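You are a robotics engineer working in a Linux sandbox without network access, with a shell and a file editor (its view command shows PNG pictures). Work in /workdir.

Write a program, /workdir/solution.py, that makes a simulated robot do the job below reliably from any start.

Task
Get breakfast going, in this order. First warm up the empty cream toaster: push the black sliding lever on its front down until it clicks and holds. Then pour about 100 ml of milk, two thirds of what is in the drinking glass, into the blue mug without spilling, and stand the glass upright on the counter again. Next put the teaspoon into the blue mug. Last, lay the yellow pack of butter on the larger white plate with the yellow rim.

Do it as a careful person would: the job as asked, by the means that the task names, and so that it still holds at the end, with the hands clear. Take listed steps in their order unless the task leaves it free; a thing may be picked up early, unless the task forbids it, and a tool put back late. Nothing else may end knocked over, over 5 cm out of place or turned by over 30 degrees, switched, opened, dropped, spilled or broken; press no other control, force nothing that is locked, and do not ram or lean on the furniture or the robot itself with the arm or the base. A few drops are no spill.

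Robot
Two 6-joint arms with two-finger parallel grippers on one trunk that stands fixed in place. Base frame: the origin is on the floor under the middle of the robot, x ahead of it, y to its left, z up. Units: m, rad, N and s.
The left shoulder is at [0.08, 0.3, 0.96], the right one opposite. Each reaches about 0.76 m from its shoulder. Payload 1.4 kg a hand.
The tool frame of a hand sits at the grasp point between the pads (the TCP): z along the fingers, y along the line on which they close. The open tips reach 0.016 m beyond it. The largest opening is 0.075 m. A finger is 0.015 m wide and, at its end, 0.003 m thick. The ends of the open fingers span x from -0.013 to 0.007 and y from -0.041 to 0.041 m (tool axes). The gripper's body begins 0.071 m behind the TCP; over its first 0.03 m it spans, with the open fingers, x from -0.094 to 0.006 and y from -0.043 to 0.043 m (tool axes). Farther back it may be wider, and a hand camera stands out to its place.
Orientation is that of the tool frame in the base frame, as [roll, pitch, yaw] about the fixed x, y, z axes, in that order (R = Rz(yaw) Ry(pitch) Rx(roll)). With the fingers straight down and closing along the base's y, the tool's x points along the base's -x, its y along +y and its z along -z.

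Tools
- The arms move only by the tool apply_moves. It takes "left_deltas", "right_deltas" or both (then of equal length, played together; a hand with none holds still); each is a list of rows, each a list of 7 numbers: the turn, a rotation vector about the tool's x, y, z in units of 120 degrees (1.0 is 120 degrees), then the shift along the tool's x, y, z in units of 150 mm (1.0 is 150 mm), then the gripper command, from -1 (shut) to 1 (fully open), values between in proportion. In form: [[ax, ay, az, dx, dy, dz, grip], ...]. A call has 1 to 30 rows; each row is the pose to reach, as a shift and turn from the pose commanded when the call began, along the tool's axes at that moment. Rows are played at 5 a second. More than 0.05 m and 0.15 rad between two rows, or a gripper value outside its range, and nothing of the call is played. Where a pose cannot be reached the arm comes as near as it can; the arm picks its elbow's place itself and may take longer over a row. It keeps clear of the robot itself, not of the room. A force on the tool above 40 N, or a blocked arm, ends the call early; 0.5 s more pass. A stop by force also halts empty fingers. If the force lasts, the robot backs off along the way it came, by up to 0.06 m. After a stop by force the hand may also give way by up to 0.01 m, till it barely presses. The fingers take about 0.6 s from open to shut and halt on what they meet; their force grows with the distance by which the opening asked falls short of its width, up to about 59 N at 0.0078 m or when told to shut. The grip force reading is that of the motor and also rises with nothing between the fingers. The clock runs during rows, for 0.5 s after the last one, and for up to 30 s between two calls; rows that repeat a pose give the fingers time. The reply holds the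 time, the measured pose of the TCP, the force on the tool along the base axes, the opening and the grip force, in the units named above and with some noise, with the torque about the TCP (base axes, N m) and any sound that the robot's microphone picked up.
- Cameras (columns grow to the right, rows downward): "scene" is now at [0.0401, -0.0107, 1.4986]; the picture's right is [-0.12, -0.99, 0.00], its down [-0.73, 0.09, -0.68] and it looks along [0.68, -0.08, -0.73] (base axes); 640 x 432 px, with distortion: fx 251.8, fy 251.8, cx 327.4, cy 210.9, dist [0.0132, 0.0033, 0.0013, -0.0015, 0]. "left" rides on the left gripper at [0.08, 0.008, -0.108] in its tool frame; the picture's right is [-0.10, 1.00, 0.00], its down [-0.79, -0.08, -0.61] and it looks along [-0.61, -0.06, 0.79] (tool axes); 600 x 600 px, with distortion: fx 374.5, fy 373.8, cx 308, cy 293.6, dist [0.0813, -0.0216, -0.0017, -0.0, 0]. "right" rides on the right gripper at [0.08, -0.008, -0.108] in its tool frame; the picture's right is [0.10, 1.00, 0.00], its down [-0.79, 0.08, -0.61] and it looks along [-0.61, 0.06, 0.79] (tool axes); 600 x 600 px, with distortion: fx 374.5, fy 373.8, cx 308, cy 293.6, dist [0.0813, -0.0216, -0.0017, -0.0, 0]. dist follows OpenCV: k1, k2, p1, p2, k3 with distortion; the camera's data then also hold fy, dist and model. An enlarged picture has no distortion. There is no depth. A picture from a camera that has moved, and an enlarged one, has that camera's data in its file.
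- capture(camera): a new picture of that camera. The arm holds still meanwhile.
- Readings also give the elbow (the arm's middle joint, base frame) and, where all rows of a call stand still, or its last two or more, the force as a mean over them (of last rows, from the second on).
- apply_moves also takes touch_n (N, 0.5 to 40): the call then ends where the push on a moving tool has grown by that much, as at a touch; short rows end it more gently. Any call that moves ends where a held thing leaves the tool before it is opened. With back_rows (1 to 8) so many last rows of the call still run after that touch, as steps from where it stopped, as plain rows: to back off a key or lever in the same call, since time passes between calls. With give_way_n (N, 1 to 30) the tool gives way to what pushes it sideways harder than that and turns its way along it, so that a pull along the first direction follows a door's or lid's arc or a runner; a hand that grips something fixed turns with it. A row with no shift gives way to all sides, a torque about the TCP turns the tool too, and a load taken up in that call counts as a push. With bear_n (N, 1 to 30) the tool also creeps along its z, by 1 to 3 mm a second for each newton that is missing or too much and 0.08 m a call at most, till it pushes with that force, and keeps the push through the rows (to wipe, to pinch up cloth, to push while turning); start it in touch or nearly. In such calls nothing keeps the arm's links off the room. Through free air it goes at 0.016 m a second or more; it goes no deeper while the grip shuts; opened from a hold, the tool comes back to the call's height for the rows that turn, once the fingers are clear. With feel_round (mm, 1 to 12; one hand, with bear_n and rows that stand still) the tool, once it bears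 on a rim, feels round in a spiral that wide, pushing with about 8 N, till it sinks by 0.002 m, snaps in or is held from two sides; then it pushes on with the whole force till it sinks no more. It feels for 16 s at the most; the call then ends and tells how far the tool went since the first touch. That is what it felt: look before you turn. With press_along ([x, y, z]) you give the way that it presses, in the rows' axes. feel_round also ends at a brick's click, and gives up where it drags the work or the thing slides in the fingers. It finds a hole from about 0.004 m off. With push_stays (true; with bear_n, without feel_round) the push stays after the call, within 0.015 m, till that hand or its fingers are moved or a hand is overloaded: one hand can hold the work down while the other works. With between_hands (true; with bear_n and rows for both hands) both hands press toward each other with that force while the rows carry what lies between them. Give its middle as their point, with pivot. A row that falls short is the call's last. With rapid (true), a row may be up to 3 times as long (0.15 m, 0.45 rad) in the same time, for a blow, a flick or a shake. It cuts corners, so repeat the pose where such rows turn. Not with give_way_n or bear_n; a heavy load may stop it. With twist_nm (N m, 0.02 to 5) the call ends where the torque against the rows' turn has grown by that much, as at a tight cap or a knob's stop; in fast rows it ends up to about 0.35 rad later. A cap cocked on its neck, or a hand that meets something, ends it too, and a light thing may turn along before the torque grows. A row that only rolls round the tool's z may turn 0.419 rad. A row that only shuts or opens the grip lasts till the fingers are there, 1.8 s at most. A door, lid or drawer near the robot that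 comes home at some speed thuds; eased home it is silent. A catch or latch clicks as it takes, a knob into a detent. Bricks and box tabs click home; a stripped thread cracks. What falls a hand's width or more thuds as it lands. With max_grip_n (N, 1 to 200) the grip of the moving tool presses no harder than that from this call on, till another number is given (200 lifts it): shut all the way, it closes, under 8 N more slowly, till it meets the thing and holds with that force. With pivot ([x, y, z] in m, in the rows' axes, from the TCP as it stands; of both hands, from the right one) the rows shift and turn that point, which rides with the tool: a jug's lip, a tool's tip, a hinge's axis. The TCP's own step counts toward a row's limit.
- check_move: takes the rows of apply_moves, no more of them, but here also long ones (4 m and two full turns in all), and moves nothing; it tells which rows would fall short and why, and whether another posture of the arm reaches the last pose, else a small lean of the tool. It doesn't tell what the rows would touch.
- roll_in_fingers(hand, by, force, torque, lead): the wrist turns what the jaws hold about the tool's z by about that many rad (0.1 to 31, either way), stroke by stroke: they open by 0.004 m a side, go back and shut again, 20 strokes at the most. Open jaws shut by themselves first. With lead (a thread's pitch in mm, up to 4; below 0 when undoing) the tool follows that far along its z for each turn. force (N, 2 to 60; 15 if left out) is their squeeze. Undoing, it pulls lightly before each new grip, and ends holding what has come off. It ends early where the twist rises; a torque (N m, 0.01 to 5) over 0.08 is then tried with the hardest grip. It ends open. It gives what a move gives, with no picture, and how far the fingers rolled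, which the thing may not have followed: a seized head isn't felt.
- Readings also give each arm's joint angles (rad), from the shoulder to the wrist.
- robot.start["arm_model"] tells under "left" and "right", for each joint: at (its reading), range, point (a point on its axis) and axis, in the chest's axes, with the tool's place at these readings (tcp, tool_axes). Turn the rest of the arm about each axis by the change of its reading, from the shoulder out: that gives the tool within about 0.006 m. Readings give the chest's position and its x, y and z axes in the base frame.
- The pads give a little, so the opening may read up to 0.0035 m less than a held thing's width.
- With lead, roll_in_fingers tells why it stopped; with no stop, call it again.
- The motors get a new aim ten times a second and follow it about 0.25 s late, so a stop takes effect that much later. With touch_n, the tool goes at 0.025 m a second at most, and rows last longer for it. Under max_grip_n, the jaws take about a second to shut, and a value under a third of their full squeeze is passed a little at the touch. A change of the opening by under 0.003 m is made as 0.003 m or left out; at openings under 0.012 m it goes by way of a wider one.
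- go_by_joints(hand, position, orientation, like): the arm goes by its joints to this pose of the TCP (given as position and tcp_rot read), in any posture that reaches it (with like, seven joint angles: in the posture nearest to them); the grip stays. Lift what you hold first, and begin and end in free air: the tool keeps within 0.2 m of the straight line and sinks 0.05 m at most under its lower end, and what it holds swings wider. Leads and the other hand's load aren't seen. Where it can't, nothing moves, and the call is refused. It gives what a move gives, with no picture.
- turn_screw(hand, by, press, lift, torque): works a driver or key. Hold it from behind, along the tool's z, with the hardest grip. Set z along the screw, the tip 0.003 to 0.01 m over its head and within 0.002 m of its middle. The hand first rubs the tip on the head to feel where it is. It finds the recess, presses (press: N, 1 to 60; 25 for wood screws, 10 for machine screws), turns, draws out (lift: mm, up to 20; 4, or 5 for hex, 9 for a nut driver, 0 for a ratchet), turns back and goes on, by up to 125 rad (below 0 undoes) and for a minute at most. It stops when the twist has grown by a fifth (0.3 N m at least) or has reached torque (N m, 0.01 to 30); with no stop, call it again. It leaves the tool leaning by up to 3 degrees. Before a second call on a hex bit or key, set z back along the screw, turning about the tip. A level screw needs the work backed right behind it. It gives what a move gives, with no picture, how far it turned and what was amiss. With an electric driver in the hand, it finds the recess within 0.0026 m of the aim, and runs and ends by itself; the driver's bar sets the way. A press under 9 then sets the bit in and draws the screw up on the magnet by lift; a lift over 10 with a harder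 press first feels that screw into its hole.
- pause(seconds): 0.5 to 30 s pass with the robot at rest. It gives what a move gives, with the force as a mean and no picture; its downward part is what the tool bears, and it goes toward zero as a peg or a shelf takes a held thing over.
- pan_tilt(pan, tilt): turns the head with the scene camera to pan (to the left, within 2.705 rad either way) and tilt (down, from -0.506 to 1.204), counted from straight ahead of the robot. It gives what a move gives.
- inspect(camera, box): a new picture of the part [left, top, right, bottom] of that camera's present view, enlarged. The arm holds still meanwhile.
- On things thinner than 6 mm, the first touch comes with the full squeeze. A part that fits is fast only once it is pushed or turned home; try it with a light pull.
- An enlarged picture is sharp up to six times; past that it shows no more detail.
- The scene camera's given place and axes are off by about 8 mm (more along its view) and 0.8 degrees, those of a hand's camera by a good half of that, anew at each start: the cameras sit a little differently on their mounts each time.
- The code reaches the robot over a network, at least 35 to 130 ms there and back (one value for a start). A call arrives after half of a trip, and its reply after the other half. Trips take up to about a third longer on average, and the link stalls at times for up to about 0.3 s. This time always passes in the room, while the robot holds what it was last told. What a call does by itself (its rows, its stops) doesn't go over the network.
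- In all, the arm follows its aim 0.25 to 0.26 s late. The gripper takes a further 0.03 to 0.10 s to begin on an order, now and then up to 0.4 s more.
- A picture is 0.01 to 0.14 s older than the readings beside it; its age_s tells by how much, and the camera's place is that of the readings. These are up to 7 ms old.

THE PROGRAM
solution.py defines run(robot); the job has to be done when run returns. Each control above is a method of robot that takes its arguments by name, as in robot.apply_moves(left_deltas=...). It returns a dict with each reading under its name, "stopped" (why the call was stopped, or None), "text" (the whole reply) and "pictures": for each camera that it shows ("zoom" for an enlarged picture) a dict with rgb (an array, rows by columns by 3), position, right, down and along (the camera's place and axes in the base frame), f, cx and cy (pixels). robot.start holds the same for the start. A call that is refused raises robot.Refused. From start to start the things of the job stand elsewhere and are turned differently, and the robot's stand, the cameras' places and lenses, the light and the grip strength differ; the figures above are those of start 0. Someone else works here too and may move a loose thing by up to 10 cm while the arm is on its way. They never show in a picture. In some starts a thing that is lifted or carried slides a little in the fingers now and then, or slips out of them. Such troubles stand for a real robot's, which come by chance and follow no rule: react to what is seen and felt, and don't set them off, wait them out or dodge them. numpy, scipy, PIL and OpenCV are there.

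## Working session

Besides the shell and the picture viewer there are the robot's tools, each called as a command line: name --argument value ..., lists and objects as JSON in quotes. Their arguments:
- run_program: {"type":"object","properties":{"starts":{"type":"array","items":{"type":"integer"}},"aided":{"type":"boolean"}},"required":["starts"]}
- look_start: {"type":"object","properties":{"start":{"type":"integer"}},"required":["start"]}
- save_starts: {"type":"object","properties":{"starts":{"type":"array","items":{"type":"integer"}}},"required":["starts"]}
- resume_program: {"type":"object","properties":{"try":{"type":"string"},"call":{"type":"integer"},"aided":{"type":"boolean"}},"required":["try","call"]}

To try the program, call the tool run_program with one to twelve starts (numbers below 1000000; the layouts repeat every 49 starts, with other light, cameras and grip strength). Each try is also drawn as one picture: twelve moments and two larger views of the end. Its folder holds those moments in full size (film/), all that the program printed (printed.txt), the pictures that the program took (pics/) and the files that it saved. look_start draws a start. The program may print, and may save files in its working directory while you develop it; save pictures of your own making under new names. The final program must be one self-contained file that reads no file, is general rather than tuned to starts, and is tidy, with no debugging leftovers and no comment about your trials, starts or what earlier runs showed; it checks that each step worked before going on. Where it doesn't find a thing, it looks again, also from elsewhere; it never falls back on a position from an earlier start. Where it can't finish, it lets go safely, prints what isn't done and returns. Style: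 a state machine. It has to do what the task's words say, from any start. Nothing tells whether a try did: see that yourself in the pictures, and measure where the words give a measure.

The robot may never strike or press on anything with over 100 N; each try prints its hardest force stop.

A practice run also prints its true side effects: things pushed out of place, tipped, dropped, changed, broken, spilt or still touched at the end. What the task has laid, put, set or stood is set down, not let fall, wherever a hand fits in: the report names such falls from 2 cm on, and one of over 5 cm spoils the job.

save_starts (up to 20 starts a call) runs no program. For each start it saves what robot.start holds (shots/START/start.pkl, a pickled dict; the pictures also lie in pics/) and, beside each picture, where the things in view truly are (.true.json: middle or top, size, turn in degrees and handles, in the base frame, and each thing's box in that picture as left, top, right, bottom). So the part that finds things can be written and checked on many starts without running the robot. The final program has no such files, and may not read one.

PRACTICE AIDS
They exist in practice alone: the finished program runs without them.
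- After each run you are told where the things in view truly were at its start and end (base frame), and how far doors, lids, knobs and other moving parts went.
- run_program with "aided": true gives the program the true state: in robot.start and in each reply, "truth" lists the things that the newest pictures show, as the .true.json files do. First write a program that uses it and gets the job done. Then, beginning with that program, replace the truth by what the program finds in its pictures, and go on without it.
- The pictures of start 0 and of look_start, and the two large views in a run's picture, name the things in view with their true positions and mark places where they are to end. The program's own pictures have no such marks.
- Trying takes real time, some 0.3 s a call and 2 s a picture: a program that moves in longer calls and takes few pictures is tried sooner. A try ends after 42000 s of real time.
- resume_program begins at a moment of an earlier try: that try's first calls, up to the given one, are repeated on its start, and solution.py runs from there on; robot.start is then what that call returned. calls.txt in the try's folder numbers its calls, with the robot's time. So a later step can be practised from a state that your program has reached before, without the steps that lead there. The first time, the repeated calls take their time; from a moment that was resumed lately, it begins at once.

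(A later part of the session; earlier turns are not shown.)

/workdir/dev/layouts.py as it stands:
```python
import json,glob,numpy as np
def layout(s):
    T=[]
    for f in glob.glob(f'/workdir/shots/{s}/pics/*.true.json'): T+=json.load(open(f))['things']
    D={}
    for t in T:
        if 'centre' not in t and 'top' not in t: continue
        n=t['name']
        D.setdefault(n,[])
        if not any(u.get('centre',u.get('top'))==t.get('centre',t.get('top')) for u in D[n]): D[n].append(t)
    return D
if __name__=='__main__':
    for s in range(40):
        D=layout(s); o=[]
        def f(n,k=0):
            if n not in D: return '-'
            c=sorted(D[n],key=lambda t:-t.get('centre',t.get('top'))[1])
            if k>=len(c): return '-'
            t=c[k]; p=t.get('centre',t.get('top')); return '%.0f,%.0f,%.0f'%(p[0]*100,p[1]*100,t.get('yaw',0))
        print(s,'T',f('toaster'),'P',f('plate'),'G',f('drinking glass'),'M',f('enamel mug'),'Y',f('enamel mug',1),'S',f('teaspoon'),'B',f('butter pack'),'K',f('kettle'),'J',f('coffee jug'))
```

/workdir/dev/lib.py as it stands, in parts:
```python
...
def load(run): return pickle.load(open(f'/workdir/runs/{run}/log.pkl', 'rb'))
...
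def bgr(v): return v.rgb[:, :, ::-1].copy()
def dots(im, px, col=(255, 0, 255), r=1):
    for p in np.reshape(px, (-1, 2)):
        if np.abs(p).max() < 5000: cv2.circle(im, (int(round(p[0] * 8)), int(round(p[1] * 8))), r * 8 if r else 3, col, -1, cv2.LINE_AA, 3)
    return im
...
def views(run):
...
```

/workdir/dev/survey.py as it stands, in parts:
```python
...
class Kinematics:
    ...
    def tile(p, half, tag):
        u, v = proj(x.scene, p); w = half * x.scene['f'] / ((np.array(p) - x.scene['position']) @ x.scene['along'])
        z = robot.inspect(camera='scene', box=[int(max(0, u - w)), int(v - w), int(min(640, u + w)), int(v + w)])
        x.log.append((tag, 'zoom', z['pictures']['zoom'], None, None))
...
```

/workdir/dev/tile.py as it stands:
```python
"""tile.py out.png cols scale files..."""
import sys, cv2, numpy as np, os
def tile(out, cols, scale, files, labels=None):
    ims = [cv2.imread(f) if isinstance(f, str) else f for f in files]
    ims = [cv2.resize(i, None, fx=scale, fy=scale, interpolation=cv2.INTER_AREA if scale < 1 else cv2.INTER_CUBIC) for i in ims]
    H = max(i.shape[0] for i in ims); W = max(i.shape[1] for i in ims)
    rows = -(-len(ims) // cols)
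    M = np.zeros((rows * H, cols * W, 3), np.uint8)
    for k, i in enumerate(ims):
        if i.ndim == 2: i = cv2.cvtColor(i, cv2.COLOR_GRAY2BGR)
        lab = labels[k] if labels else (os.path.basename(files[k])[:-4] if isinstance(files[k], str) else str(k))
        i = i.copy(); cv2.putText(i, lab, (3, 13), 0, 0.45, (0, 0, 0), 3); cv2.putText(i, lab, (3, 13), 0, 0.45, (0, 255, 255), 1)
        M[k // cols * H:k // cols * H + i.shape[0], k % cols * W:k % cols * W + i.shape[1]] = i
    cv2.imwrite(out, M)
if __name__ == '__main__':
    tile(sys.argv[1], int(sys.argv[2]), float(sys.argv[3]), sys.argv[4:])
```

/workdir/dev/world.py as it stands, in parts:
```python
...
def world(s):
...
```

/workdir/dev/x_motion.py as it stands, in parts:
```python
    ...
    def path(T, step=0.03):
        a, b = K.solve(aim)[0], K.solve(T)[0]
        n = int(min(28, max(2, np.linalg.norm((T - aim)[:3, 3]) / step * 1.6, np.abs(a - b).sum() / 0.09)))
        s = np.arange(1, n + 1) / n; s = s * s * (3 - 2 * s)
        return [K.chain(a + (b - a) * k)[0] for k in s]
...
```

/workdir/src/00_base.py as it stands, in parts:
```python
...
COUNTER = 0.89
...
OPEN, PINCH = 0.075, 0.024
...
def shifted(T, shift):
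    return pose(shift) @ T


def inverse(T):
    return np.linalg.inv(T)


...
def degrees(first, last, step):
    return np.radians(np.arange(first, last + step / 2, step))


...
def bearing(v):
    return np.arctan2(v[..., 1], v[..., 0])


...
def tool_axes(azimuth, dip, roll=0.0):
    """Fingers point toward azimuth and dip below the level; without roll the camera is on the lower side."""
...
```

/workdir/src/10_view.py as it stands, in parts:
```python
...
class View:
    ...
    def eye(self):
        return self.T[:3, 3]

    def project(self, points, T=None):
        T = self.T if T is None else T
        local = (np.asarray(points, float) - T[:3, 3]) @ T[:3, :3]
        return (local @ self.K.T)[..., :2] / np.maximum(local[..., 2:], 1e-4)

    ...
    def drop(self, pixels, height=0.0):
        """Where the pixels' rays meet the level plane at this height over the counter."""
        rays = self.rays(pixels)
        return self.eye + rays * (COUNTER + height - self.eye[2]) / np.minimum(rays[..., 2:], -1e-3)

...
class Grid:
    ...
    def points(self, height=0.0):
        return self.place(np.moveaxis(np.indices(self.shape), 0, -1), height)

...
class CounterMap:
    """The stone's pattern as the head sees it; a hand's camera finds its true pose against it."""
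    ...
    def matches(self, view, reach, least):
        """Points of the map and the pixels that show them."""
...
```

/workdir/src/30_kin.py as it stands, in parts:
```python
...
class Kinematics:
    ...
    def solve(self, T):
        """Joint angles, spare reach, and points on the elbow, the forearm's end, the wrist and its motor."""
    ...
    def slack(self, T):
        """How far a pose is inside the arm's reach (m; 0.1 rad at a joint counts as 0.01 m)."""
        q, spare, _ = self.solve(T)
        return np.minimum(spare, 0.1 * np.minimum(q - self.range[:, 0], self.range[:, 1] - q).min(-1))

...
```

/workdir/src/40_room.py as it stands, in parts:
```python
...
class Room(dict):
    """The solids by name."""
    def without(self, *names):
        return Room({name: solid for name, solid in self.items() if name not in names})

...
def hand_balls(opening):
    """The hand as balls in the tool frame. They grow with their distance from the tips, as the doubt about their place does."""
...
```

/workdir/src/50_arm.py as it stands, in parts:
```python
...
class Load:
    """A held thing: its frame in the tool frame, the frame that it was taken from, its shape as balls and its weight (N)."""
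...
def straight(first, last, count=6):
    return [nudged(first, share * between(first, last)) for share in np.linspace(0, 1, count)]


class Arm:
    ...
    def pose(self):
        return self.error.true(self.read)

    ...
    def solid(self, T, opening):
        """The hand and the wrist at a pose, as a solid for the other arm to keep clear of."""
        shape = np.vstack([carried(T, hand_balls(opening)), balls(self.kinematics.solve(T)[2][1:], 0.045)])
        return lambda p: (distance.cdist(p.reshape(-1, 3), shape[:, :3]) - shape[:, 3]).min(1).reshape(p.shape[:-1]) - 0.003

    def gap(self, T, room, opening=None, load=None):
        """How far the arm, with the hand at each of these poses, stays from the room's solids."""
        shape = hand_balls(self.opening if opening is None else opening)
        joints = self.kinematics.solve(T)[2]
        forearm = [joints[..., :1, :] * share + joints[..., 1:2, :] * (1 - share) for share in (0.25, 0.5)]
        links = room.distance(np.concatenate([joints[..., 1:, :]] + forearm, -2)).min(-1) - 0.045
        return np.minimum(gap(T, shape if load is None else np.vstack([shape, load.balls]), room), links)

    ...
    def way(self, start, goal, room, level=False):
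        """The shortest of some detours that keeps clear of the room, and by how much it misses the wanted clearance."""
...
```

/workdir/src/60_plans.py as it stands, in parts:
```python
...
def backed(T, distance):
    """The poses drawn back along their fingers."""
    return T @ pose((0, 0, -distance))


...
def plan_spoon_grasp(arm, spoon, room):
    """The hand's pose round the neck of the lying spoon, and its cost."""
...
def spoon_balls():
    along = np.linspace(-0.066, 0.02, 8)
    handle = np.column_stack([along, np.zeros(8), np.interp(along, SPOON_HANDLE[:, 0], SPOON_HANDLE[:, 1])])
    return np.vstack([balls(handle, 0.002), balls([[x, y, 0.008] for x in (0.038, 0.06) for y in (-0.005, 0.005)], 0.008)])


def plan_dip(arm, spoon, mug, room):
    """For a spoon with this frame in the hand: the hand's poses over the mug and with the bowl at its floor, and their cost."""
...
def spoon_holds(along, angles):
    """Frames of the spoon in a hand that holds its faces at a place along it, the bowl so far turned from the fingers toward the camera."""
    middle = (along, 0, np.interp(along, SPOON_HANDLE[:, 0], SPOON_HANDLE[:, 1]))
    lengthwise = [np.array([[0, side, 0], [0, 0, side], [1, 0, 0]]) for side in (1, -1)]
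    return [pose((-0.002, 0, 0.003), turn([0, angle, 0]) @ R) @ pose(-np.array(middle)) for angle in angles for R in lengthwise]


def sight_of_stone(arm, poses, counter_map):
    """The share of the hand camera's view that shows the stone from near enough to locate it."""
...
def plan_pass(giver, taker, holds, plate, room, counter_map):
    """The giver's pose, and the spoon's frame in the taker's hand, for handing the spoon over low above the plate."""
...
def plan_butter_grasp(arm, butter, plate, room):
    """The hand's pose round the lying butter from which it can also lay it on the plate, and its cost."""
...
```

View /tmp/a.png

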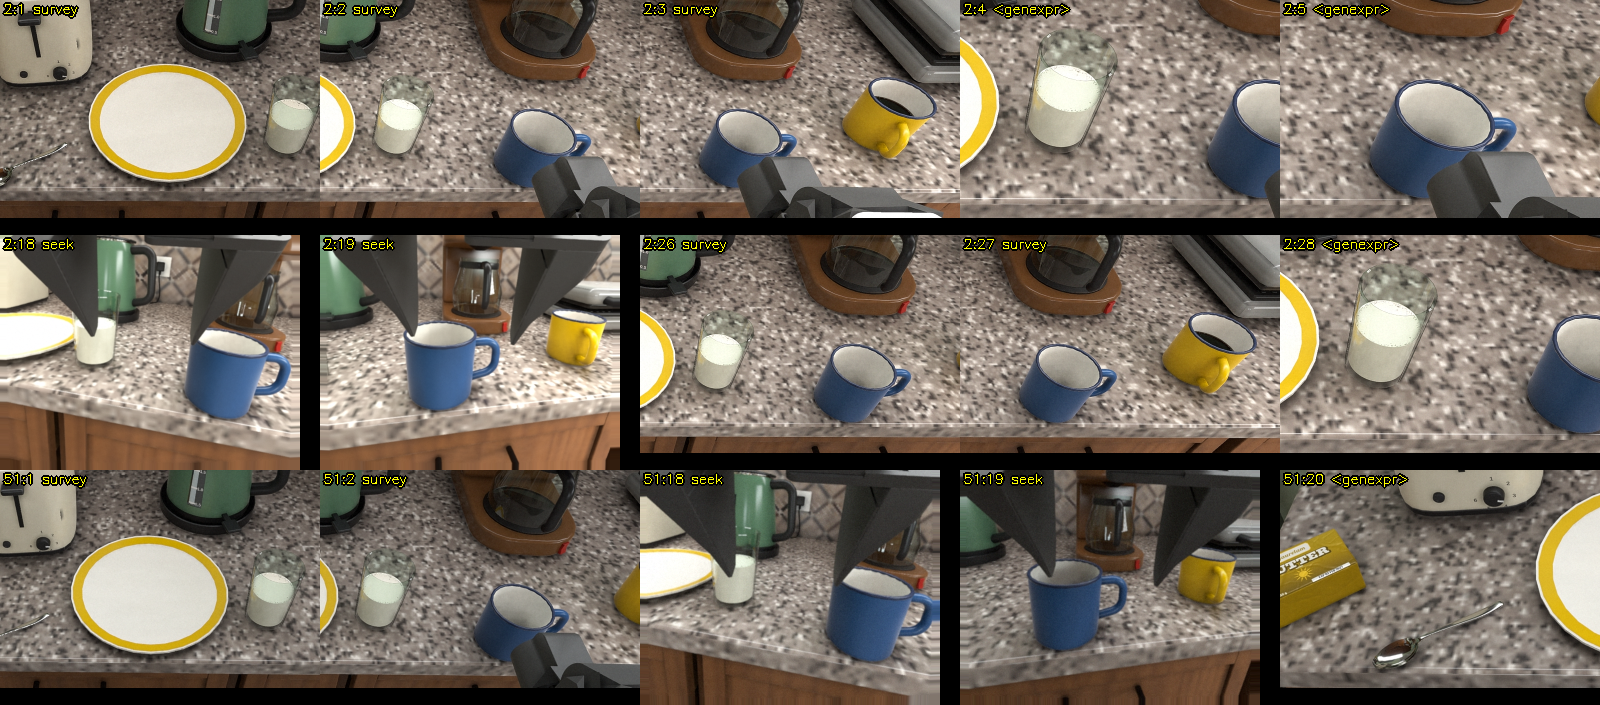

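```bash
cd /workdir/dev; cat > /tmp/t21.py <<'EOF'
import sys; sys.path.insert(0,'/workdir/dev')
from world import *
seen=set()
for s in range(40):
    st=pickle.load(open(f'/workdir/shots/{s}/start.pkl','rb'))
    k=tuple(tuple(np.round(st[x+'_position'],2))+tuple(np.round(np.abs(st[x+'_tcp_rot']),1)) for x in('left','right'))
    if k not in seen: print(s,*[np.round(st[x+n],3) for x in('left','right') for n in('_position','_tcp_rot')]); seen.add(k)
w=world(2); a=w.right
print(a.kinematics.range, a.kinematics.base)
P=pose((0.24, -0.52, 1.0), tool_axes(-0.9, 1.3))
for T in straight(a.pose,shifted(a.pose,(-0.1,0,0.015)))+straight(shifted(a.pose,(-0.1,0,0.015)),P): print(T[:3,3],a.kinematics.solve(T)[0],a.kinematics.slack(T))
EOF
python3 /tmp/t21.py; sed -n 1,5p ../runs/012_start2/calls.txt
```

```text
0 [0.399 0.303 0.886] [3.132 0.007 3.142] [ 0.397 -0.3    0.885] [-3.135  0.003 -3.133]
1 [0.307 0.302 0.885] [ 3.136  0.005 -3.142] [ 0.397 -0.297  0.884] [ 3.134  0.    -3.133]
2 [0.397 0.298 0.885] [-3.134  0.002  3.131] [ 0.306 -0.302  0.884] [-3.135  0.002 -3.14 ]
3 [0.306 0.302 0.887] [3.133 0.003 3.138] [ 0.398 -0.3    0.886] [-3.135  0.007 -3.135]
5 [0.306 0.3   0.884] [3.133 0.002 3.135] [ 0.397 -0.303  0.884] [-3.136  0.    -3.141]
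7 [0.399 0.301 0.885] [-3.137  0.009 -3.141] [ 0.394 -0.298  0.884] [ 3.136 -0.014 -3.133]
9 [0.396 0.302 0.886] [ 3.134 -0.002  3.138] [ 0.397 -0.298  0.884] [ 3.135  0.    -3.133]
10 [0.394 0.299 0.892] [-3.138 -0.014  3.133] [ 0.398 -0.303  0.884] [-3.135  0.005 -3.142]
14 [0.394 0.299 0.89 ] [ 3.136 -0.016  3.13 ] [ 0.398 -0.3    0.886] [-3.135  0.004 -3.134]
18 [0.398 0.301 0.885] [-3.134  0.002  3.141] [ 0.306 -0.299  0.885] [ 3.136  0.002 -3.138]
20 [0.398 0.3   0.887] [3.134 0.003 3.131] [ 0.304 -0.3    0.886] [ 3.133 -0.005 -3.14 ]
22 [0.307 0.3   0.885] [-3.135  0.007 -3.141] [ 0.306 -0.3    0.884] [ 3.136  0.003 -3.14 ]
24 [0.399 0.3   0.885] [3.134 0.007 3.133] [ 0.397 -0.298  0.884] [ 3.14   0.    -3.133]
26 [0.307 0.3   0.885] [-3.135  0.005  3.14 ] [ 0.306 -0.3    0.884] [3.137 0.004 3.14 ]
27 [0.399 0.298 0.886] [-3.137  0.012  3.131] [ 0.303 -0.3    0.884] [ 3.135 -0.012  3.141]
28 [0.394 0.3   0.889] [ 3.133 -0.012  3.131] [ 0.307 -0.299  0.885] [ 3.135  0.005 -3.135]
39 [0.397 0.3   0.886] [-3.135  0.002  3.141] [ 0.308 -0.301  0.885] [-3.14   0.012  3.142]
[[-2.5831  3.0194]
 [-1.5359  2.0595]
 [ 0.0349  3.0543]
 [-1.5359  1.5359]
 [ 0.0349  3.1067]
 [-2.0595  2.0595]] [ 0.0601 -0.2999  0.9602]
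[ 0.306  -0.3022  0.8845] [-0.0039  0.1386  2.0662  0.9348  1.5773 -0.0055] 0.06011128063226698
[ 0.286  -0.3022  0.8875] [-0.0042  0.061   2.1397  0.9389  1.5773 -0.0058] 0.05969918508770439
[ 0.266  -0.3022  0.8905] [-0.0045 -0.0187  2.2085  0.9498  1.5773 -0.0061] 0.058605019299591735
[ 0.246  -0.3022  0.8935] [-0.0049 -0.101   2.2724  0.9681  1.5773 -0.0065] 0.05677631513214729
[ 0.226  -0.3022  0.8965] [-0.0054 -0.1862  2.3314  0.9943  1.5773 -0.007 ] 0.05415400109077301
[ 0.206  -0.3022  0.8995] [-0.006  -0.2746  2.3851  1.0291  1.5773 -0.0075] 0.050676442326307504
[ 0.206  -0.3022  0.8995] [-0.006  -0.2746  2.3851  1.0291  1.5773 -0.0075] 0.050676442326307504
[ 0.2128 -0.3458  0.9196] [-0.2498 -0.2977  2.3111  1.0722  1.5917 -0.0727] 0.046371846895953465
[ 0.2196 -0.3893  0.9397] [-0.4651 -0.2727  2.2076  1.0943  1.5924 -0.1091] 0.044156232563010024
[ 0.2264 -0.4329  0.9598] [-0.6411 -0.2133  2.0809  1.1067  1.5858 -0.1051] 0.042920761565050494
[ 0.2332 -0.4764  0.9799] [-0.7791 -0.1316  1.9345  1.1186  1.5783 -0.0618] 0.0417337613149577
[ 0.24 -0.52  1.  ] [-0.8854 -0.0346  1.7692  1.1363  1.5746  0.0141] 0.039962112126772656
1 3.8 s apply_moves
2 5.4 s apply_moves
3 6.5 s pan_tilt
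4 6.6 s capture
5 6.6 s inspect
```

```bash
cd /workdir/dev; cat ../runs/012_start6/printed.txt; cat > /tmp/t22.py <<'EOF'
import sys; sys.path.insert(0,'/workdir/dev')
from world import *
ang=lambda T:'az %.0f dip %.0f'%(np.degrees(bearing(T[:3,2])),np.degrees(np.arcsin(-T[2,2])))
for s in range(40):
    w=world(s); a=w.left; room=w.room.without('spoon'); t0=time.time()
    B,c=plan_butter_grasp(a,w.butter,w.plate,room)
    if B is None: print(s,'none'); continue
    P=pose((0.24, 0.52, 1.0), tool_axes(0.9, 1.3))
    o=[]
    for back in (0.11,0.08,0.05):
        G=backed(B,back); path,spare=a.way(P,G,room)
        o.append('| %.3f %.3f %.3f'%(a.kinematics.slack(G),a.gap(G,room),spare))
    print(s,ang(B),'roll %.0f c %.1f'%(np.degrees(a.kinematics.solve(B)[0][5]),c),*o,'%.1fs'%(time.time()-t0))
EOF
python3 /tmp/t22.py
```

```text
empty 0.0 -1/4 11/6 22/5 37/5 52/9 76/10 78/11 79/14 g1/152ml/1.00 g0/151ml/1.00 g1/151ml/0.96 mug False 0 last [-1. -1. -3.] 73.7/74.4 g4/62ml/0.97 g1/62ml/0.93   [84 heard: pop]
spoon 0.0053 pass 0.0026 take_butter: the left arm has no free way
take_butter: the left arm has no free way
take_butter: the left arm has no free way
take_butter: the left arm has no free way
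take_butter: the left arm has no free way
take_butter: the left arm has no free way
Not done: lay the butter on the plate
0 az 20 dip 45 roll 16 c 0.2 | 0.105 0.050 0.014 | 0.111 0.024 0.005 | 0.112 0.007 0.003 0.2s
1 az 30 dip 45 roll 24 c 0.2 | 0.097 0.050 0.010 | 0.107 0.024 0.005 | 0.107 0.007 0.003 0.2s
2 az -52 dip 45 roll -58 c 0.2 | 0.036 0.050 0.033 | 0.049 0.024 0.007 | 0.061 0.007 0.000 0.2s
3 az 31 dip 45 roll 22 c 0.2 | 0.099 0.050 0.011 | 0.109 0.024 0.005 | 0.114 0.007 0.003 0.2s
4 az 8 dip 40 roll 6 c 0.2 | 0.092 0.047 0.018 | 0.094 0.019 0.002 | 0.098 0.006 0.003 0.2s
5 az 3 dip 45 roll -5 c 0.2 | 0.092 0.050 0.030 | 0.091 0.024 0.003 | 0.092 0.007 0.003 0.2s
6 az -68 dip 44 roll -87 c 0.7 | -0.029 0.055 -inf | -0.002 0.027 -inf | 0.016 0.010 0.003 0.5s
7 az 38 dip 40 roll 34 c 0.5 | 0.084 0.047 0.003 | 0.087 0.019 0.003 | 0.090 0.006 0.003 0.3s
8 az -63 dip 45 roll -69 c 0.2 | 0.008 0.050 0.033 | 0.023 0.024 0.007 | 0.037 0.007 0.001 0.2s
9 az 62 dip 40 roll 78 c 0.2 | -0.001 0.047 0.005 | 0.016 0.019 0.001 | 0.031 0.006 0.003 0.2s
10 az 14 dip 40 roll 11 c 0.5 | 0.114 0.047 0.017 | 0.117 0.019 0.001 | 0.122 0.006 0.003 0.2s
11 az 68 dip 40 roll 87 c 0.7 | -0.024 0.053 -inf | 0.002 0.024 0.004 | 0.019 0.009 0.002 0.4s
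12 az -7 dip 45 roll -9 c 0.2 | 0.111 0.050 0.033 | 0.112 0.024 0.005 | 0.115 0.007 0.003 0.2s
13 az 46 dip 50 roll 43 c 0.2 | 0.059 0.054 0.017 | 0.070 0.028 0.010 | 0.080 0.008 0.000 0.2s
14 az 77 dip 42 roll 99 c 1.1 | -0.024 0.063 -inf | 0.000 0.034 0.017 | 0.016 0.015 0.001 0.5s
15 az -71 dip 49 roll -94 c 1.2 | -0.030 0.060 -inf | -0.013 0.034 -inf | 0.008 0.015 0.003 1.2s
16 az -28 dip 45 roll -31 c 0.3 | 0.076 0.050 0.033 | 0.075 0.024 0.007 | 0.072 0.007 0.000 0.1s
17 az -10 dip 50 roll -20 c 0.2 | 0.088 0.054 0.037 | 0.096 0.028 0.010 | 0.104 0.008 0.002 0.2s
18 az -36 dip 50 roll -47 c 0.2 | 0.044 0.054 0.037 | 0.054 0.028 0.011 | 0.060 0.008 0.002 0.1s
19 az -22 dip 45 roll -22 c 0.3 | 0.090 0.050 0.033 | 0.087 0.024 0.007 | 0.081 0.007 0.003 0.1s
20 az -8 dip 45 roll -6 c 0.2 | 0.111 0.050 0.032 | 0.118 0.024 0.004 | 0.121 0.007 0.003 0.2s
21 az -21 dip 45 roll -25 c 0.2 | 0.096 0.050 0.033 | 0.106 0.024 0.006 | 0.105 0.007 0.003 0.2s
22 az -39 dip 45 roll -45 c 0.2 | 0.065 0.050 0.033 | 0.077 0.024 0.007 | 0.088 0.007 0.001 0.1s
23 az 70 dip 40 roll 74 c 0.5 | 0.004 0.049 0.013 | 0.021 0.022 0.005 | 0.036 0.006 0.001 0.2s
24 none
25 az 3 dip 50 roll 0 c 0.4 | 0.055 0.055 0.038 | 0.051 0.029 0.012 | 0.044 0.009 0.003 0.1s
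26 az -2 dip 45 roll -10 c 0.2 | 0.094 0.050 0.032 | 0.093 0.024 0.004 | 0.094 0.007 0.003 0.2s
27 az -19 dip 50 roll -28 c 0.2 | 0.080 0.054 0.037 | 0.090 0.028 0.010 | 0.099 0.008 0.002 0.2s
28 az 83 dip 59 roll 95 c 0.7 | -0.022 0.064 -inf | -0.002 0.038 -inf | 0.013 0.014 0.002 0.8s
29 az -30 dip 50 roll -37 c 0.2 | 0.065 0.054 0.037 | 0.074 0.028 0.011 | 0.083 0.008 0.002 0.1s
30 az 70 dip 40 roll 64 c 0.2 | 0.020 0.047 0.007 | 0.035 0.019 0.001 | 0.048 0.006 0.003 0.2s
31 az -61 dip 49 roll -87 c 0.8 | -0.011 0.059 -inf | 0.009 0.032 0.015 | 0.024 0.013 0.003 0.5s
32 az 53 dip 58 roll 87 c 1.1 | 0.020 0.050 0.033 | 0.030 0.039 0.022 | 0.036 0.021 0.004 0.4s
33 az -62 dip 49 roll -92 c 0.9 | -0.028 0.059 -inf | -0.004 0.032 -inf | 0.013 0.013 0.003 0.5s
34 az -22 dip 45 roll -24 c 0.3 | 0.093 0.050 0.033 | 0.100 0.024 0.007 | 0.098 0.007 0.003 0.1s
35 az -72 dip 49 roll -90 c 0.9 | -0.026 0.059 -inf | 0.003 0.032 0.015 | 0.019 0.013 0.003 0.5s
36 az -23 dip 50 roll -33 c 0.2 | 0.059 0.054 0.037 | 0.061 0.028 0.011 | 0.061 0.008 0.000 0.1s
37 az -41 dip 40 roll -46 c 0.2 | 0.053 0.047 0.030 | 0.057 0.019 0.003 | 0.059 0.007 0.000 0.1s
38 az -14 dip 45 roll -14 c 0.2 | 0.107 0.050 0.033 | 0.115 0.024 0.005 | 0.117 0.007 0.003 0.2s
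39 az 25 dip 45 roll 18 c 0.2 | 0.103 0.050 0.014 | 0.112 0.024 0.005 | 0.119 0.007 0.003 0.2s
```

```bash
cd /workdir/dev; cat > /tmp/t23.py <<'EOF'
import sys; sys.path.insert(0,'/workdir/dev')
from world import *
L=views('0'); M=CounterMap([e['view'] for e in L[:4]])
ang=lambda T:'az %.0f dip %.0f'%(np.degrees(bearing(T[:3,2])),np.degrees(np.arcsin(-T[2,2])))
th=lambda f: np.degrees(np.arctan2(f[0,0],f[2,0]))
for s in range(40):
    w=world(s); t0=time.time(); o=[]
    G,c=plan_spoon_grasp(w.left,w.spoon,w.room); f=inverse(G)@w.spoon
    o.append('S %s th %.0f c %.2f'%(ang(G),th(f),c))
    room=w.room.without('spoon')
    w.left.load=Load('spoon',f,w.spoon,spoon_balls(),0.2)
    holds=[(h,plan_dip(w.right,h,w.mug,room)[2]) for h in spoon_holds(-0.05,degrees(0,45,15))]
    o.append('holds '+''.join('x' if np.isfinite(c) else '.' for h,c in holds))
    try:
        g,h=plan_pass(w.left,w.right,[x for x in holds if np.isfinite(x[1])],w.plate,room,M); t=g@f@inverse(h)
        o.append('| give %s take %s at %s th %.0f side %d see %.1f %.1f cam %.2f %.2f'%(ang(g),ang(t),((g@f)[:3,3]-w.plate).round(2),th(h),h[1,2],sight_of_stone(w.left,g[None],M)[0],sight_of_stone(w.right,t[None],M)[0],(g@w.left.mount)[2,3]-COUNTER,(t@w.right.mount)[2,3]-COUNTER))
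    except Trouble as e: o.append(str(e))
    print(s,*o,'%.1fs'%(time.time()-t0))
EOF
python3 /tmp/t23.py
```

```text
0 S az 30 dip 79 th -100 c 0.03 holds xxxxxxxx | give az -102 dip 24 take az 48 dip 50 at [-0.1  0.   0.1] th 15 side 1 see 0.3 0.4 cam 0.23 0.20 0.8s
1 S az 12 dip 79 th -80 c 0.03 holds xxxxxxxx | give az -95 dip 32 take az 18 dip 50 at [-0.1 -0.   0.1] th 15 side 1 see 0.3 0.4 cam 0.23 0.19 0.8s
2 S az -52 dip 75 th 105 c 0.02 holds xxxxxxxx | give az -95 dip 37 take az 48 dip 30 at [-0.1   0.    0.07] th 0 side 1 see 0.3 0.2 cam 0.10 0.11 1.0s
3 S az 28 dip 79 th 80 c 0.03 holds xxxxxxxx the hands cannot meet 0.3s
4 S az -6 dip 75 th 105 c 0.02 holds xxxxxxxx | give az -70 dip 34 take az 64 dip 30 at [-0.02  0.    0.1 ] th 30 side 1 see 0.3 0.2 cam 0.11 0.15 0.9s
5 S az -16 dip 80 th 90 c 0.09 holds xxxxxxxx | give az -49 dip 40 take az 58 dip 30 at [-0.02 -0.    0.13] th 45 side 1 see 0.3 0.2 cam 0.15 0.17 1.0s
6 S az -5 dip 75 th 105 c 0.02 holds xxxxxxxx | give az -98 dip 28 take az 48 dip 40 at [-0.1  -0.04  0.07] th 0 side 1 see 0.2 0.3 cam 0.07 0.14 1.0s
7 S az -15 dip 65 th -65 c 0.06 holds xxxxxxxx | give az -85 dip 35 take az 2 dip 40 at [-0.1  0.   0.1] th 15 side 1 see 0.4 0.3 cam 0.22 0.15 0.8s
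8 S az 23 dip 75 th 105 c 0.02 holds xxxxxxxx | give az -87 dip 31 take az 66 dip 40 at [-0.06 -0.04  0.1 ] th 15 side 1 see 0.3 0.3 cam 0.10 0.18 1.0s
9 S az 3 dip 70 th -70 c 0.04 holds xxxxxxxx | give az -66 dip 43 take az 34 dip 40 at [-0.02 -0.    0.1 ] th 0 side 1 see 0.3 0.3 cam 0.22 0.15 0.8s
10 S az 15 dip 65 th 115 c 0.06 holds xxxxxxxx | give az -82 dip 40 take az 52 dip 10 at [-0.1  -0.04  0.07] th 15 side 1 see 0.3 0.2 cam 0.11 0.06 0.8s
11 S az 23 dip 75 th 105 c 0.02 holds xxxxxxxx | give az -90 dip 41 take az 64 dip 30 at [-0.1   0.    0.07] th 0 side 1 see 0.3 0.3 cam 0.10 0.12 1.1s
12 S az -35 dip 75 th 105 c 0.02 holds xxxxxxxx | give az -98 dip 28 take az 48 dip 40 at [-0.1  -0.04  0.07] th 0 side 1 see 0.2 0.3 cam 0.07 0.14 0.9s
13 S az 19 dip 75 th -75 c 0.02 holds xxxxxxxx | give az -68 dip 63 take az 32 dip 20 at [-0.1   0.    0.07] th 30 side -1 see 0.4 0.3 cam 0.17 0.15 0.9s
14 S az -44 dip 65 th -65 c 0.09 holds xxxxxxxx | give az -75 dip 31 take az 10 dip 40 at [-0.1   0.04  0.1 ] th 15 side 1 see 0.3 0.4 cam 0.21 0.15 0.8s
15 S az 6 dip 75 th 105 c 0.02 holds xxxxxxxx | give az -68 dip 27 take az 54 dip 30 at [-0.02 -0.04  0.13] th 45 side 1 see 0.3 0.3 cam 0.12 0.17 0.9s
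16 S az -20 dip 65 th -65 c 0.06 holds xxxxxxxx | give az -75 dip 46 take az 26 dip 40 at [-0.1   0.04  0.1 ] th 30 side 1 see 0.3 0.3 cam 0.24 0.16 0.7s
17 S az -40 dip 70 th 110 c 0.04 holds xxxxxxxx | give az -64 dip 53 take az 92 dip 20 at [-0.1   0.04  0.07] th 45 side 1 see 0.3 0.3 cam 0.13 0.11 0.9s
18 S az 61 dip 80 th -100 c 0.01 holds xxxxxxxx | give az -95 dip 21 take az 42 dip 50 at [-0.1  0.   0.1] th 0 side 1 see 0.3 0.3 cam 0.21 0.19 1.0s
19 S az -6 dip 65 th -65 c 0.06 holds xxxxxxxx | give az -67 dip 43 take az 26 dip 40 at [-0.1   0.04  0.1 ] th 15 side 1 see 0.3 0.3 cam 0.23 0.15 0.8s
20 S az 22 dip 75 th 105 c 0.02 holds xxxxxxxx | give az -98 dip 28 take az 48 dip 40 at [-0.1  -0.04  0.07] th 0 side 1 see 0.2 0.3 cam 0.07 0.14 1.0s
21 S az -52 dip 65 th -65 c 0.08 holds xxxxxxxx | give az -63 dip 35 take az 28 dip 50 at [-0.06  0.    0.1 ] th 0 side 1 see 0.3 0.3 cam 0.21 0.17 0.8s
22 S az -58 dip 75 th -75 c 0.03 holds xxxxxxxx | give az -87 dip 24 take az 8 dip 50 at [-0.06  0.    0.1 ] th 0 side 1 see 0.4 0.3 cam 0.20 0.17 0.9s
23 S az 27 dip 74 th -75 c 0.04 holds xxxxxxxx | give az -83 dip 36 take az 18 dip 40 at [-0.1  -0.    0.07] th 0 side 1 see 0.3 0.3 cam 0.18 0.12 0.9s
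24 S az -18 dip 80 th 90 c 0.09 holds xxxxxxxx | give az -58 dip 40 take az 50 dip 30 at [-0.06 -0.    0.1 ] th 45 side 1 see 0.2 0.2 cam 0.12 0.14 0.9s
25 S az -70 dip 80 th -100 c 0.01 holds xxxxxxxx | give az -83 dip 37 take az 72 dip 40 at [-0.1  0.   0.1] th 0 side 1 see 0.3 0.3 cam 0.24 0.18 0.9s
26 S az -13 dip 75 th 105 c 0.02 holds xxxxxxxx | give az -98 dip 28 take az 48 dip 40 at [-0.1  -0.04  0.07] th 0 side 1 see 0.2 0.3 cam 0.07 0.14 1.0s
27 S az -41 dip 75 th -75 c 0.04 holds xxxxxxxx | give az -86 dip 50 take az 42 dip 40 at [-0.1   0.    0.07] th 45 side -1 see 0.4 0.3 cam 0.17 0.18 1.0s
28 S az 19 dip 75 th 105 c 0.02 holds xxxxxxxx | give az -91 dip 37 take az 52 dip 30 at [-0.1   0.04  0.07] th 0 side 1 see 0.3 0.3 cam 0.10 0.11 1.0s
29 S az -18 dip 70 th 110 c 0.04 holds xxxxxxxx | give az -90 dip 40 take az 52 dip 20 at [-0.1   0.04  0.07] th 0 side 1 see 0.3 0.2 cam 0.11 0.08 1.0s
30 S az -16 dip 65 th -65 c 0.06 holds xxxxxxxx | give az -87 dip 31 take az 0 dip 40 at [-0.1  0.   0.1] th 30 side 1 see 0.3 0.3 cam 0.22 0.16 0.8s
31 S az 31 dip 65 th -65 c 0.08 holds xxxxxxxx | give az -84 dip 47 take az 38 dip 50 at [-0.1  -0.    0.07] th 30 side -1 see 0.4 0.3 cam 0.18 0.21 0.9s
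32 S az 34 dip 75 th 105 c 0.02 holds xxxxxxxx | give az -75 dip 31 take az 58 dip 30 at [-0.1  -0.04  0.07] th 0 side 1 see 0.2 0.3 cam 0.09 0.10 1.0s
33 S az -26 dip 75 th -75 c 0.02 holds xxxxxxxx | give az -73 dip 35 take az 28 dip 40 at [-0.02  0.04  0.1 ] th 15 side 1 see 0.3 0.3 cam 0.22 0.15 0.9s
34 S az -3 dip 60 th 120 c 0.08 holds xxxxxxxx | give az -59 dip 25 take az 66 dip 20 at [-0.06 -0.04  0.13] th 45 side 1 see 0.3 0.1 cam 0.11 0.15 0.9s
35 S az 8 dip 70 th -70 c 0.04 holds xxxxxxxx | give az -76 dip 43 take az 24 dip 40 at [-0.06  0.    0.1 ] th 0 side 1 see 0.4 0.3 cam 0.22 0.15 0.9s
36 S az -68 dip 65 th -115 c 0.09 holds xxxxxxxx | give az -91 dip 30 take az 62 dip 30 at [-0.1   0.    0.07] th 0 side 1 see 0.3 0.3 cam 0.20 0.12 0.9s
37 S az -4 dip 65 th -65 c 0.08 holds xxxxxxxx | give az -75 dip 31 take az 10 dip 40 at [-0.1   0.04  0.1 ] th 15 side 1 see 0.3 0.4 cam 0.21 0.15 0.9s
38 S az -31 dip 70 th -70 c 0.04 holds xxxxxxxx | give az -71 dip 34 take az 28 dip 50 at [-0.02  0.    0.1 ] th 0 side 1 see 0.3 0.2 cam 0.22 0.18 0.9s
39 S az 20 dip 69 th 110 c 0.06 holds xxxxxxxx | give az -69 dip 26 take az 68 dip 30 at [-0.02  0.    0.13] th 15 side 1 see 0.3 0.2 cam 0.12 0.17 0.9s
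```

```bash
cd /workdir/dev; cat > /tmp/t24.py <<'EOF'
import sys; sys.path.insert(0,'/workdir/dev')
from world import *
w=world(0); g=w.left
T=pose((0.5,0.1,1.05),tool_axes(-0.5,0.7)); own=g.solid(T,0)
angs=degrees(-30,90,15)
print('   ',np.degrees(angs))
for th in list(range(-140,-40,10))+list(range(50,150,10)):
    t=np.radians(th); x=np.array([np.sin(t),0,np.cos(t)]); y=np.array([0,1.,0]); z=np.cross(x,y)
    if z[2]>0: y,z=-y,-z
    R=np.column_stack([x,y,z]); f=pose((-0.002,0,0.008),R)@pose((0,0,-0.01))
    o=[]
    for hold in spoon_holds(-0.05,angs):
        rel=f@inverse(hold)
        o.append(gap(T@np.array([backed(rel,b) for b in (0,0.025,0.05)]),hand_balls(2*PINCH),Room(hand=own)).min())
    print(th,np.round(1000*np.array(o[::2])).astype(int),np.round(1000*np.array(o[1::2])).astype(int))
EOF
python3 /tmp/t24.py
```

```text
    [-30. -15.   0.  15.  30.  45.  60.  75.  90.]
-140 [26 26 28 26 26 27 28 31 31] [26 26 28 26 26 27 28 31 31]
-130 [27 28 29 28 27 28 29 32 32] [27 28 29 28 27 28 29 32 32]
-120 [28 28 29 28 28 28 30 33 33] [28 28 29 28 28 28 30 33 33]
-110 [27 28 29 28 27 28 29 32 33] [27 28 29 28 27 28 29 32 33]
-100 [26 26 27 26 26 26 28 31 31] [26 26 27 26 26 26 28 31 31]
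-90 [23 24 25 24 23 24 26 28 29] [23 24 25 24 23 24 26 28 29]
-80 [19 20 21 20 19 20 22 24 24] [19 20 21 20 19 20 22 24 24]
-70 [15 15 16 15 15 16 17 19 17] [15 15 16 15 15 16 17 19 17]
-60 [ 9 -4 -4 -3 -3 -1  1 13 10] [ 9 -4 -4 -3 -3 -1  1 13 10]
-50 [  3 -15 -23 -23 -25 -22 -15   6   2] [  3 -15 -23 -23 -25 -22 -15   6   2]
50 [-22 -26 -22 -23 -28 -25 -17 -17 -11] [-22 -26 -21 -22 -28 -27 -17 -17 -11]
60 [-16 -17 -19 -22 -21 -15 -15 -19  -2] [-16 -17 -19 -22 -21 -15 -15 -19  -2]
70 [-3 -4 -5 -5 -3 -3 -4 -2 -2] [-3 -4 -5 -5 -3 -3 -4 -2 -2]
80 [0 2 2 2 0 3 3 3 1] [0 2 2 2 0 3 3 3 1]
90 [5 6 7 6 5 6 7 9 8] [5 6 7 6 5 6 7 9 8]
100 [11 12 13 12 11 12 13 15 15] [11 12 13 12 11 12 13 15 15]
110 [17 17 18 17 17 17 19 22 21] [17 17 18 17 17 17 19 22 21]
120 [20 21 22 21 20 21 23 25 26] [20 21 22 21 20 21 23 25 26]
130 [23 24 25 24 23 24 26 29 29] [23 24 25 24 23 24 26 29 29]
140 [25 26 27 26 25 26 28 30 31] [25 26 27 26 25 26 28 30 31]
```

```bash
cd /workdir/dev; cat > /tmp/t25.py <<'EOF'
import sys; sys.path.insert(0,'/workdir/dev')
from lib import *
import types
rows=[]
for s in '0 1 2 4 5 6 7 10 51'.split():
    L=views(s); k=24 if s=='2' else 0; M=CounterMap([e['view'] for e in L[k:k+4]])
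    pts=M.grid.points()[::15,::15][M.stony[::15,::15]]
    for i,e in enumerate(L):
        if e['cam']=='zoom' or e['by'] in('seek',): continue
        v=e['view']; a=types.SimpleNamespace(mount=e['mount'])
        h=v.eye[2]-COUNTER; loc=(pts-v.eye)@v.T[:3,:3]; uv=loc[:,:2]/np.maximum(loc[:,2:],1e-3)
        ok=(np.abs(uv[:,0])<0.75)&(uv[:,1]>-0.75)&(uv[:,1]<-0.05)&(np.linalg.norm(loc,axis=1)<5*h)
        rows.append((s,i,e['by'],v.located,sight_of_stone(a,e['pose'][None],M)[0],h,ok.sum()))
for r in rows:
    if not r[3] or r[6]<50: print(*r[:4],'%.2f h %.3f n %d'%r[4:])
print(len(rows))
EOF
python3 /tmp/t25.py
```

```text
0 58 approach True 0.61 h 0.050 n 45
0 63 set_down True 0.03 h 0.071 n 20
0 64 set_down False 0.00 h 0.054 n 2
1 52 approach True 0.49 h 0.115 n 37
1 53 hold True 0.49 h 0.110 n 35
1 76 approach False 0.40 h 0.051 n 35
1 77 hold False 0.40 h 0.053 n 45
1 81 set_down False 0.03 h 0.064 n 16
1 82 set_down False 0.03 h 0.057 n 7
2 31 ready True 0.15 h 0.131 n 48
2 40 approach False 0.29 h 0.046 n 54
2 41 hold False 0.33 h 0.046 n 53
2 42 weigh_glass False 0.33 h 0.046 n 53
2 53 set_down False 0.30 h 0.043 n 49
2 88 set_down False 0.06 h 0.071 n 72
2 89 set_down False 0.00 h 0.047 n 0
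4 6 ready True 0.23 h 0.122 n 39
4 11 ready False 0.00 h 0.120 n 0
4 12 ready False 0.00 h 0.120 n 0
4 13 ready True 0.24 h 0.166 n 49
4 17 approach True 0.37 h 0.044 n 47
4 18 hold True 0.34 h 0.045 n 49
4 19 weigh_glass True 0.34 h 0.045 n 49
4 22 weigh_glass False 0.11 h 0.074 n 105
5 6 ready True 0.23 h 0.150 n 46
5 11 ready True 0.28 h 0.141 n 44
5 66 approach False 0.09 h 0.045 n 39
5 67 hold False 0.11 h 0.046 n 40
5 72 set_down False 0.00 h 0.050 n 1
6 6 ready True 0.32 h 0.146 n 48
6 16 hold True 0.20 h 0.049 n 46
6 17 weigh_glass True 0.20 h 0.049 n 47
7 8 press_lever False 0.00 h 0.152 n 37
7 22 pour_milk False 0.33 h 0.162 n 128
7 28 set_down True 0.26 h 0.050 n 48
10 8 press_lever False 0.00 h 0.163 n 4
10 47 pass_spoon True 0.17 h 0.050 n 35
10 48 pass_spoon False 0.14 h 0.035 n 13
10 50 pass_spoon False 0.24 h 0.092 n 187
10 51 pass_spoon False 0.17 h 0.039 n 14
10 52 pass_spoon False 0.17 h 0.038 n 16
10 66 approach True 0.63 h 0.064 n 40
10 67 hold True 0.62 h 0.064 n 48
10 71 set_down False 0.06 h 0.061 n 26
10 72 set_down False 0.00 h 0.044 n 2
51 22 ready True 0.11 h 0.146 n 43
51 27 ready True 0.21 h 0.146 n 47
51 31 approach False 0.23 h 0.052 n 46
51 32 hold False 0.22 h 0.052 n 46
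51 33 weigh_glass False 0.22 h 0.052 n 46
51 44 set_down False 0.29 h 0.053 n 55
51 79 set_down False 0.04 h 0.068 n 50
51 80 set_down False 0.00 h 0.046 n 0
399
```

```bash
cd /workdir/dev; cat > /tmp/t26.py <<'EOF'
import sys; sys.path.insert(0,'/workdir/dev')
from lib import *
ims=[];names=[]
for s,i in (('7',22),('10',50),('4',22),('2',40),('51',31),('1',76)):
    L=views(s); k=24 if s=='2' else 0; M=CounterMap([e['view'] for e in L[k:k+4]])
    v=L[i]['view']; im=bgr(v); o=[]
    for reach,least in ((50,0.42),(20,0.42),(8,0.45)):
        pts,px=M.matches(v,reach,least); d=(v.drop(px)-pts)[:,:2]*1000 if len(pts) else np.zeros((0,2))
        o.append('%d: n=%d med %s mad %s'%(reach,len(pts),np.median(d,0).round(1),np.median(np.abs(d-np.median(d,0)),0).round(1)))
        if reach==20:
            for a,b in zip(px,v.project(pts)): cv2.line(im,tuple(np.int32(a)),tuple(np.int32(b)),(0,255,255),1)
            dots(im,px,r=2)
    print(s,i,*o)
    ims.append(im[::-1,::-1].copy()); names.append('%s:%d'%(s,i))
tile('/tmp/a.png',3,0.8,ims,names)
EOF
python3 /tmp/t26.py
```

```text
7 22 50: n=84 med [ 0.1 -1.3] mad [29.7 19.9] 20: n=39 med [ 0.  -1.7] mad [0.9 1.2] 8: n=21 med [ 0.1 -1.2] mad [0.3 0.2]
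10 50 50: n=99 med [-10.9  20.8] mad [22.7 16.9] 20: n=16 med [-10.   -4.5] mad [ 9.1 10.3] 8: n=2 med [4.5 2.4] mad [2.4 3.3]
4 22 50: n=104 med [ 8.9 12. ] mad [ 9.7 12.2] 20: n=54 med [ 5.9 11.1] mad [2.4 4.4] 8: n=6 med [ 5.3 -1.6] mad [1.5 4.4]
2 40 50: n=103 med [ 3.1 -0. ] mad [0.8 1.1] 20: n=94 med [ 3.2 -0.1] mad [0.6 0.8] 8: n=67 med [ 3.3 -0. ] mad [0.4 0.5]
51 31 50: n=116 med [-0.2  1.3] mad [0.8 0.6] 20: n=88 med [-0.3  1.3] mad [0.3 0.3] 8: n=70 med [-0.2  1.3] mad [0.2 0.2]
1 76 50: n=101 med [0.7 0.3] mad [0.2 0.1] 20: n=100 med [0.7 0.3] mad [0.2 0.1] 8: n=100 med [0.7 0.3] mad [0.2 0.1]
```

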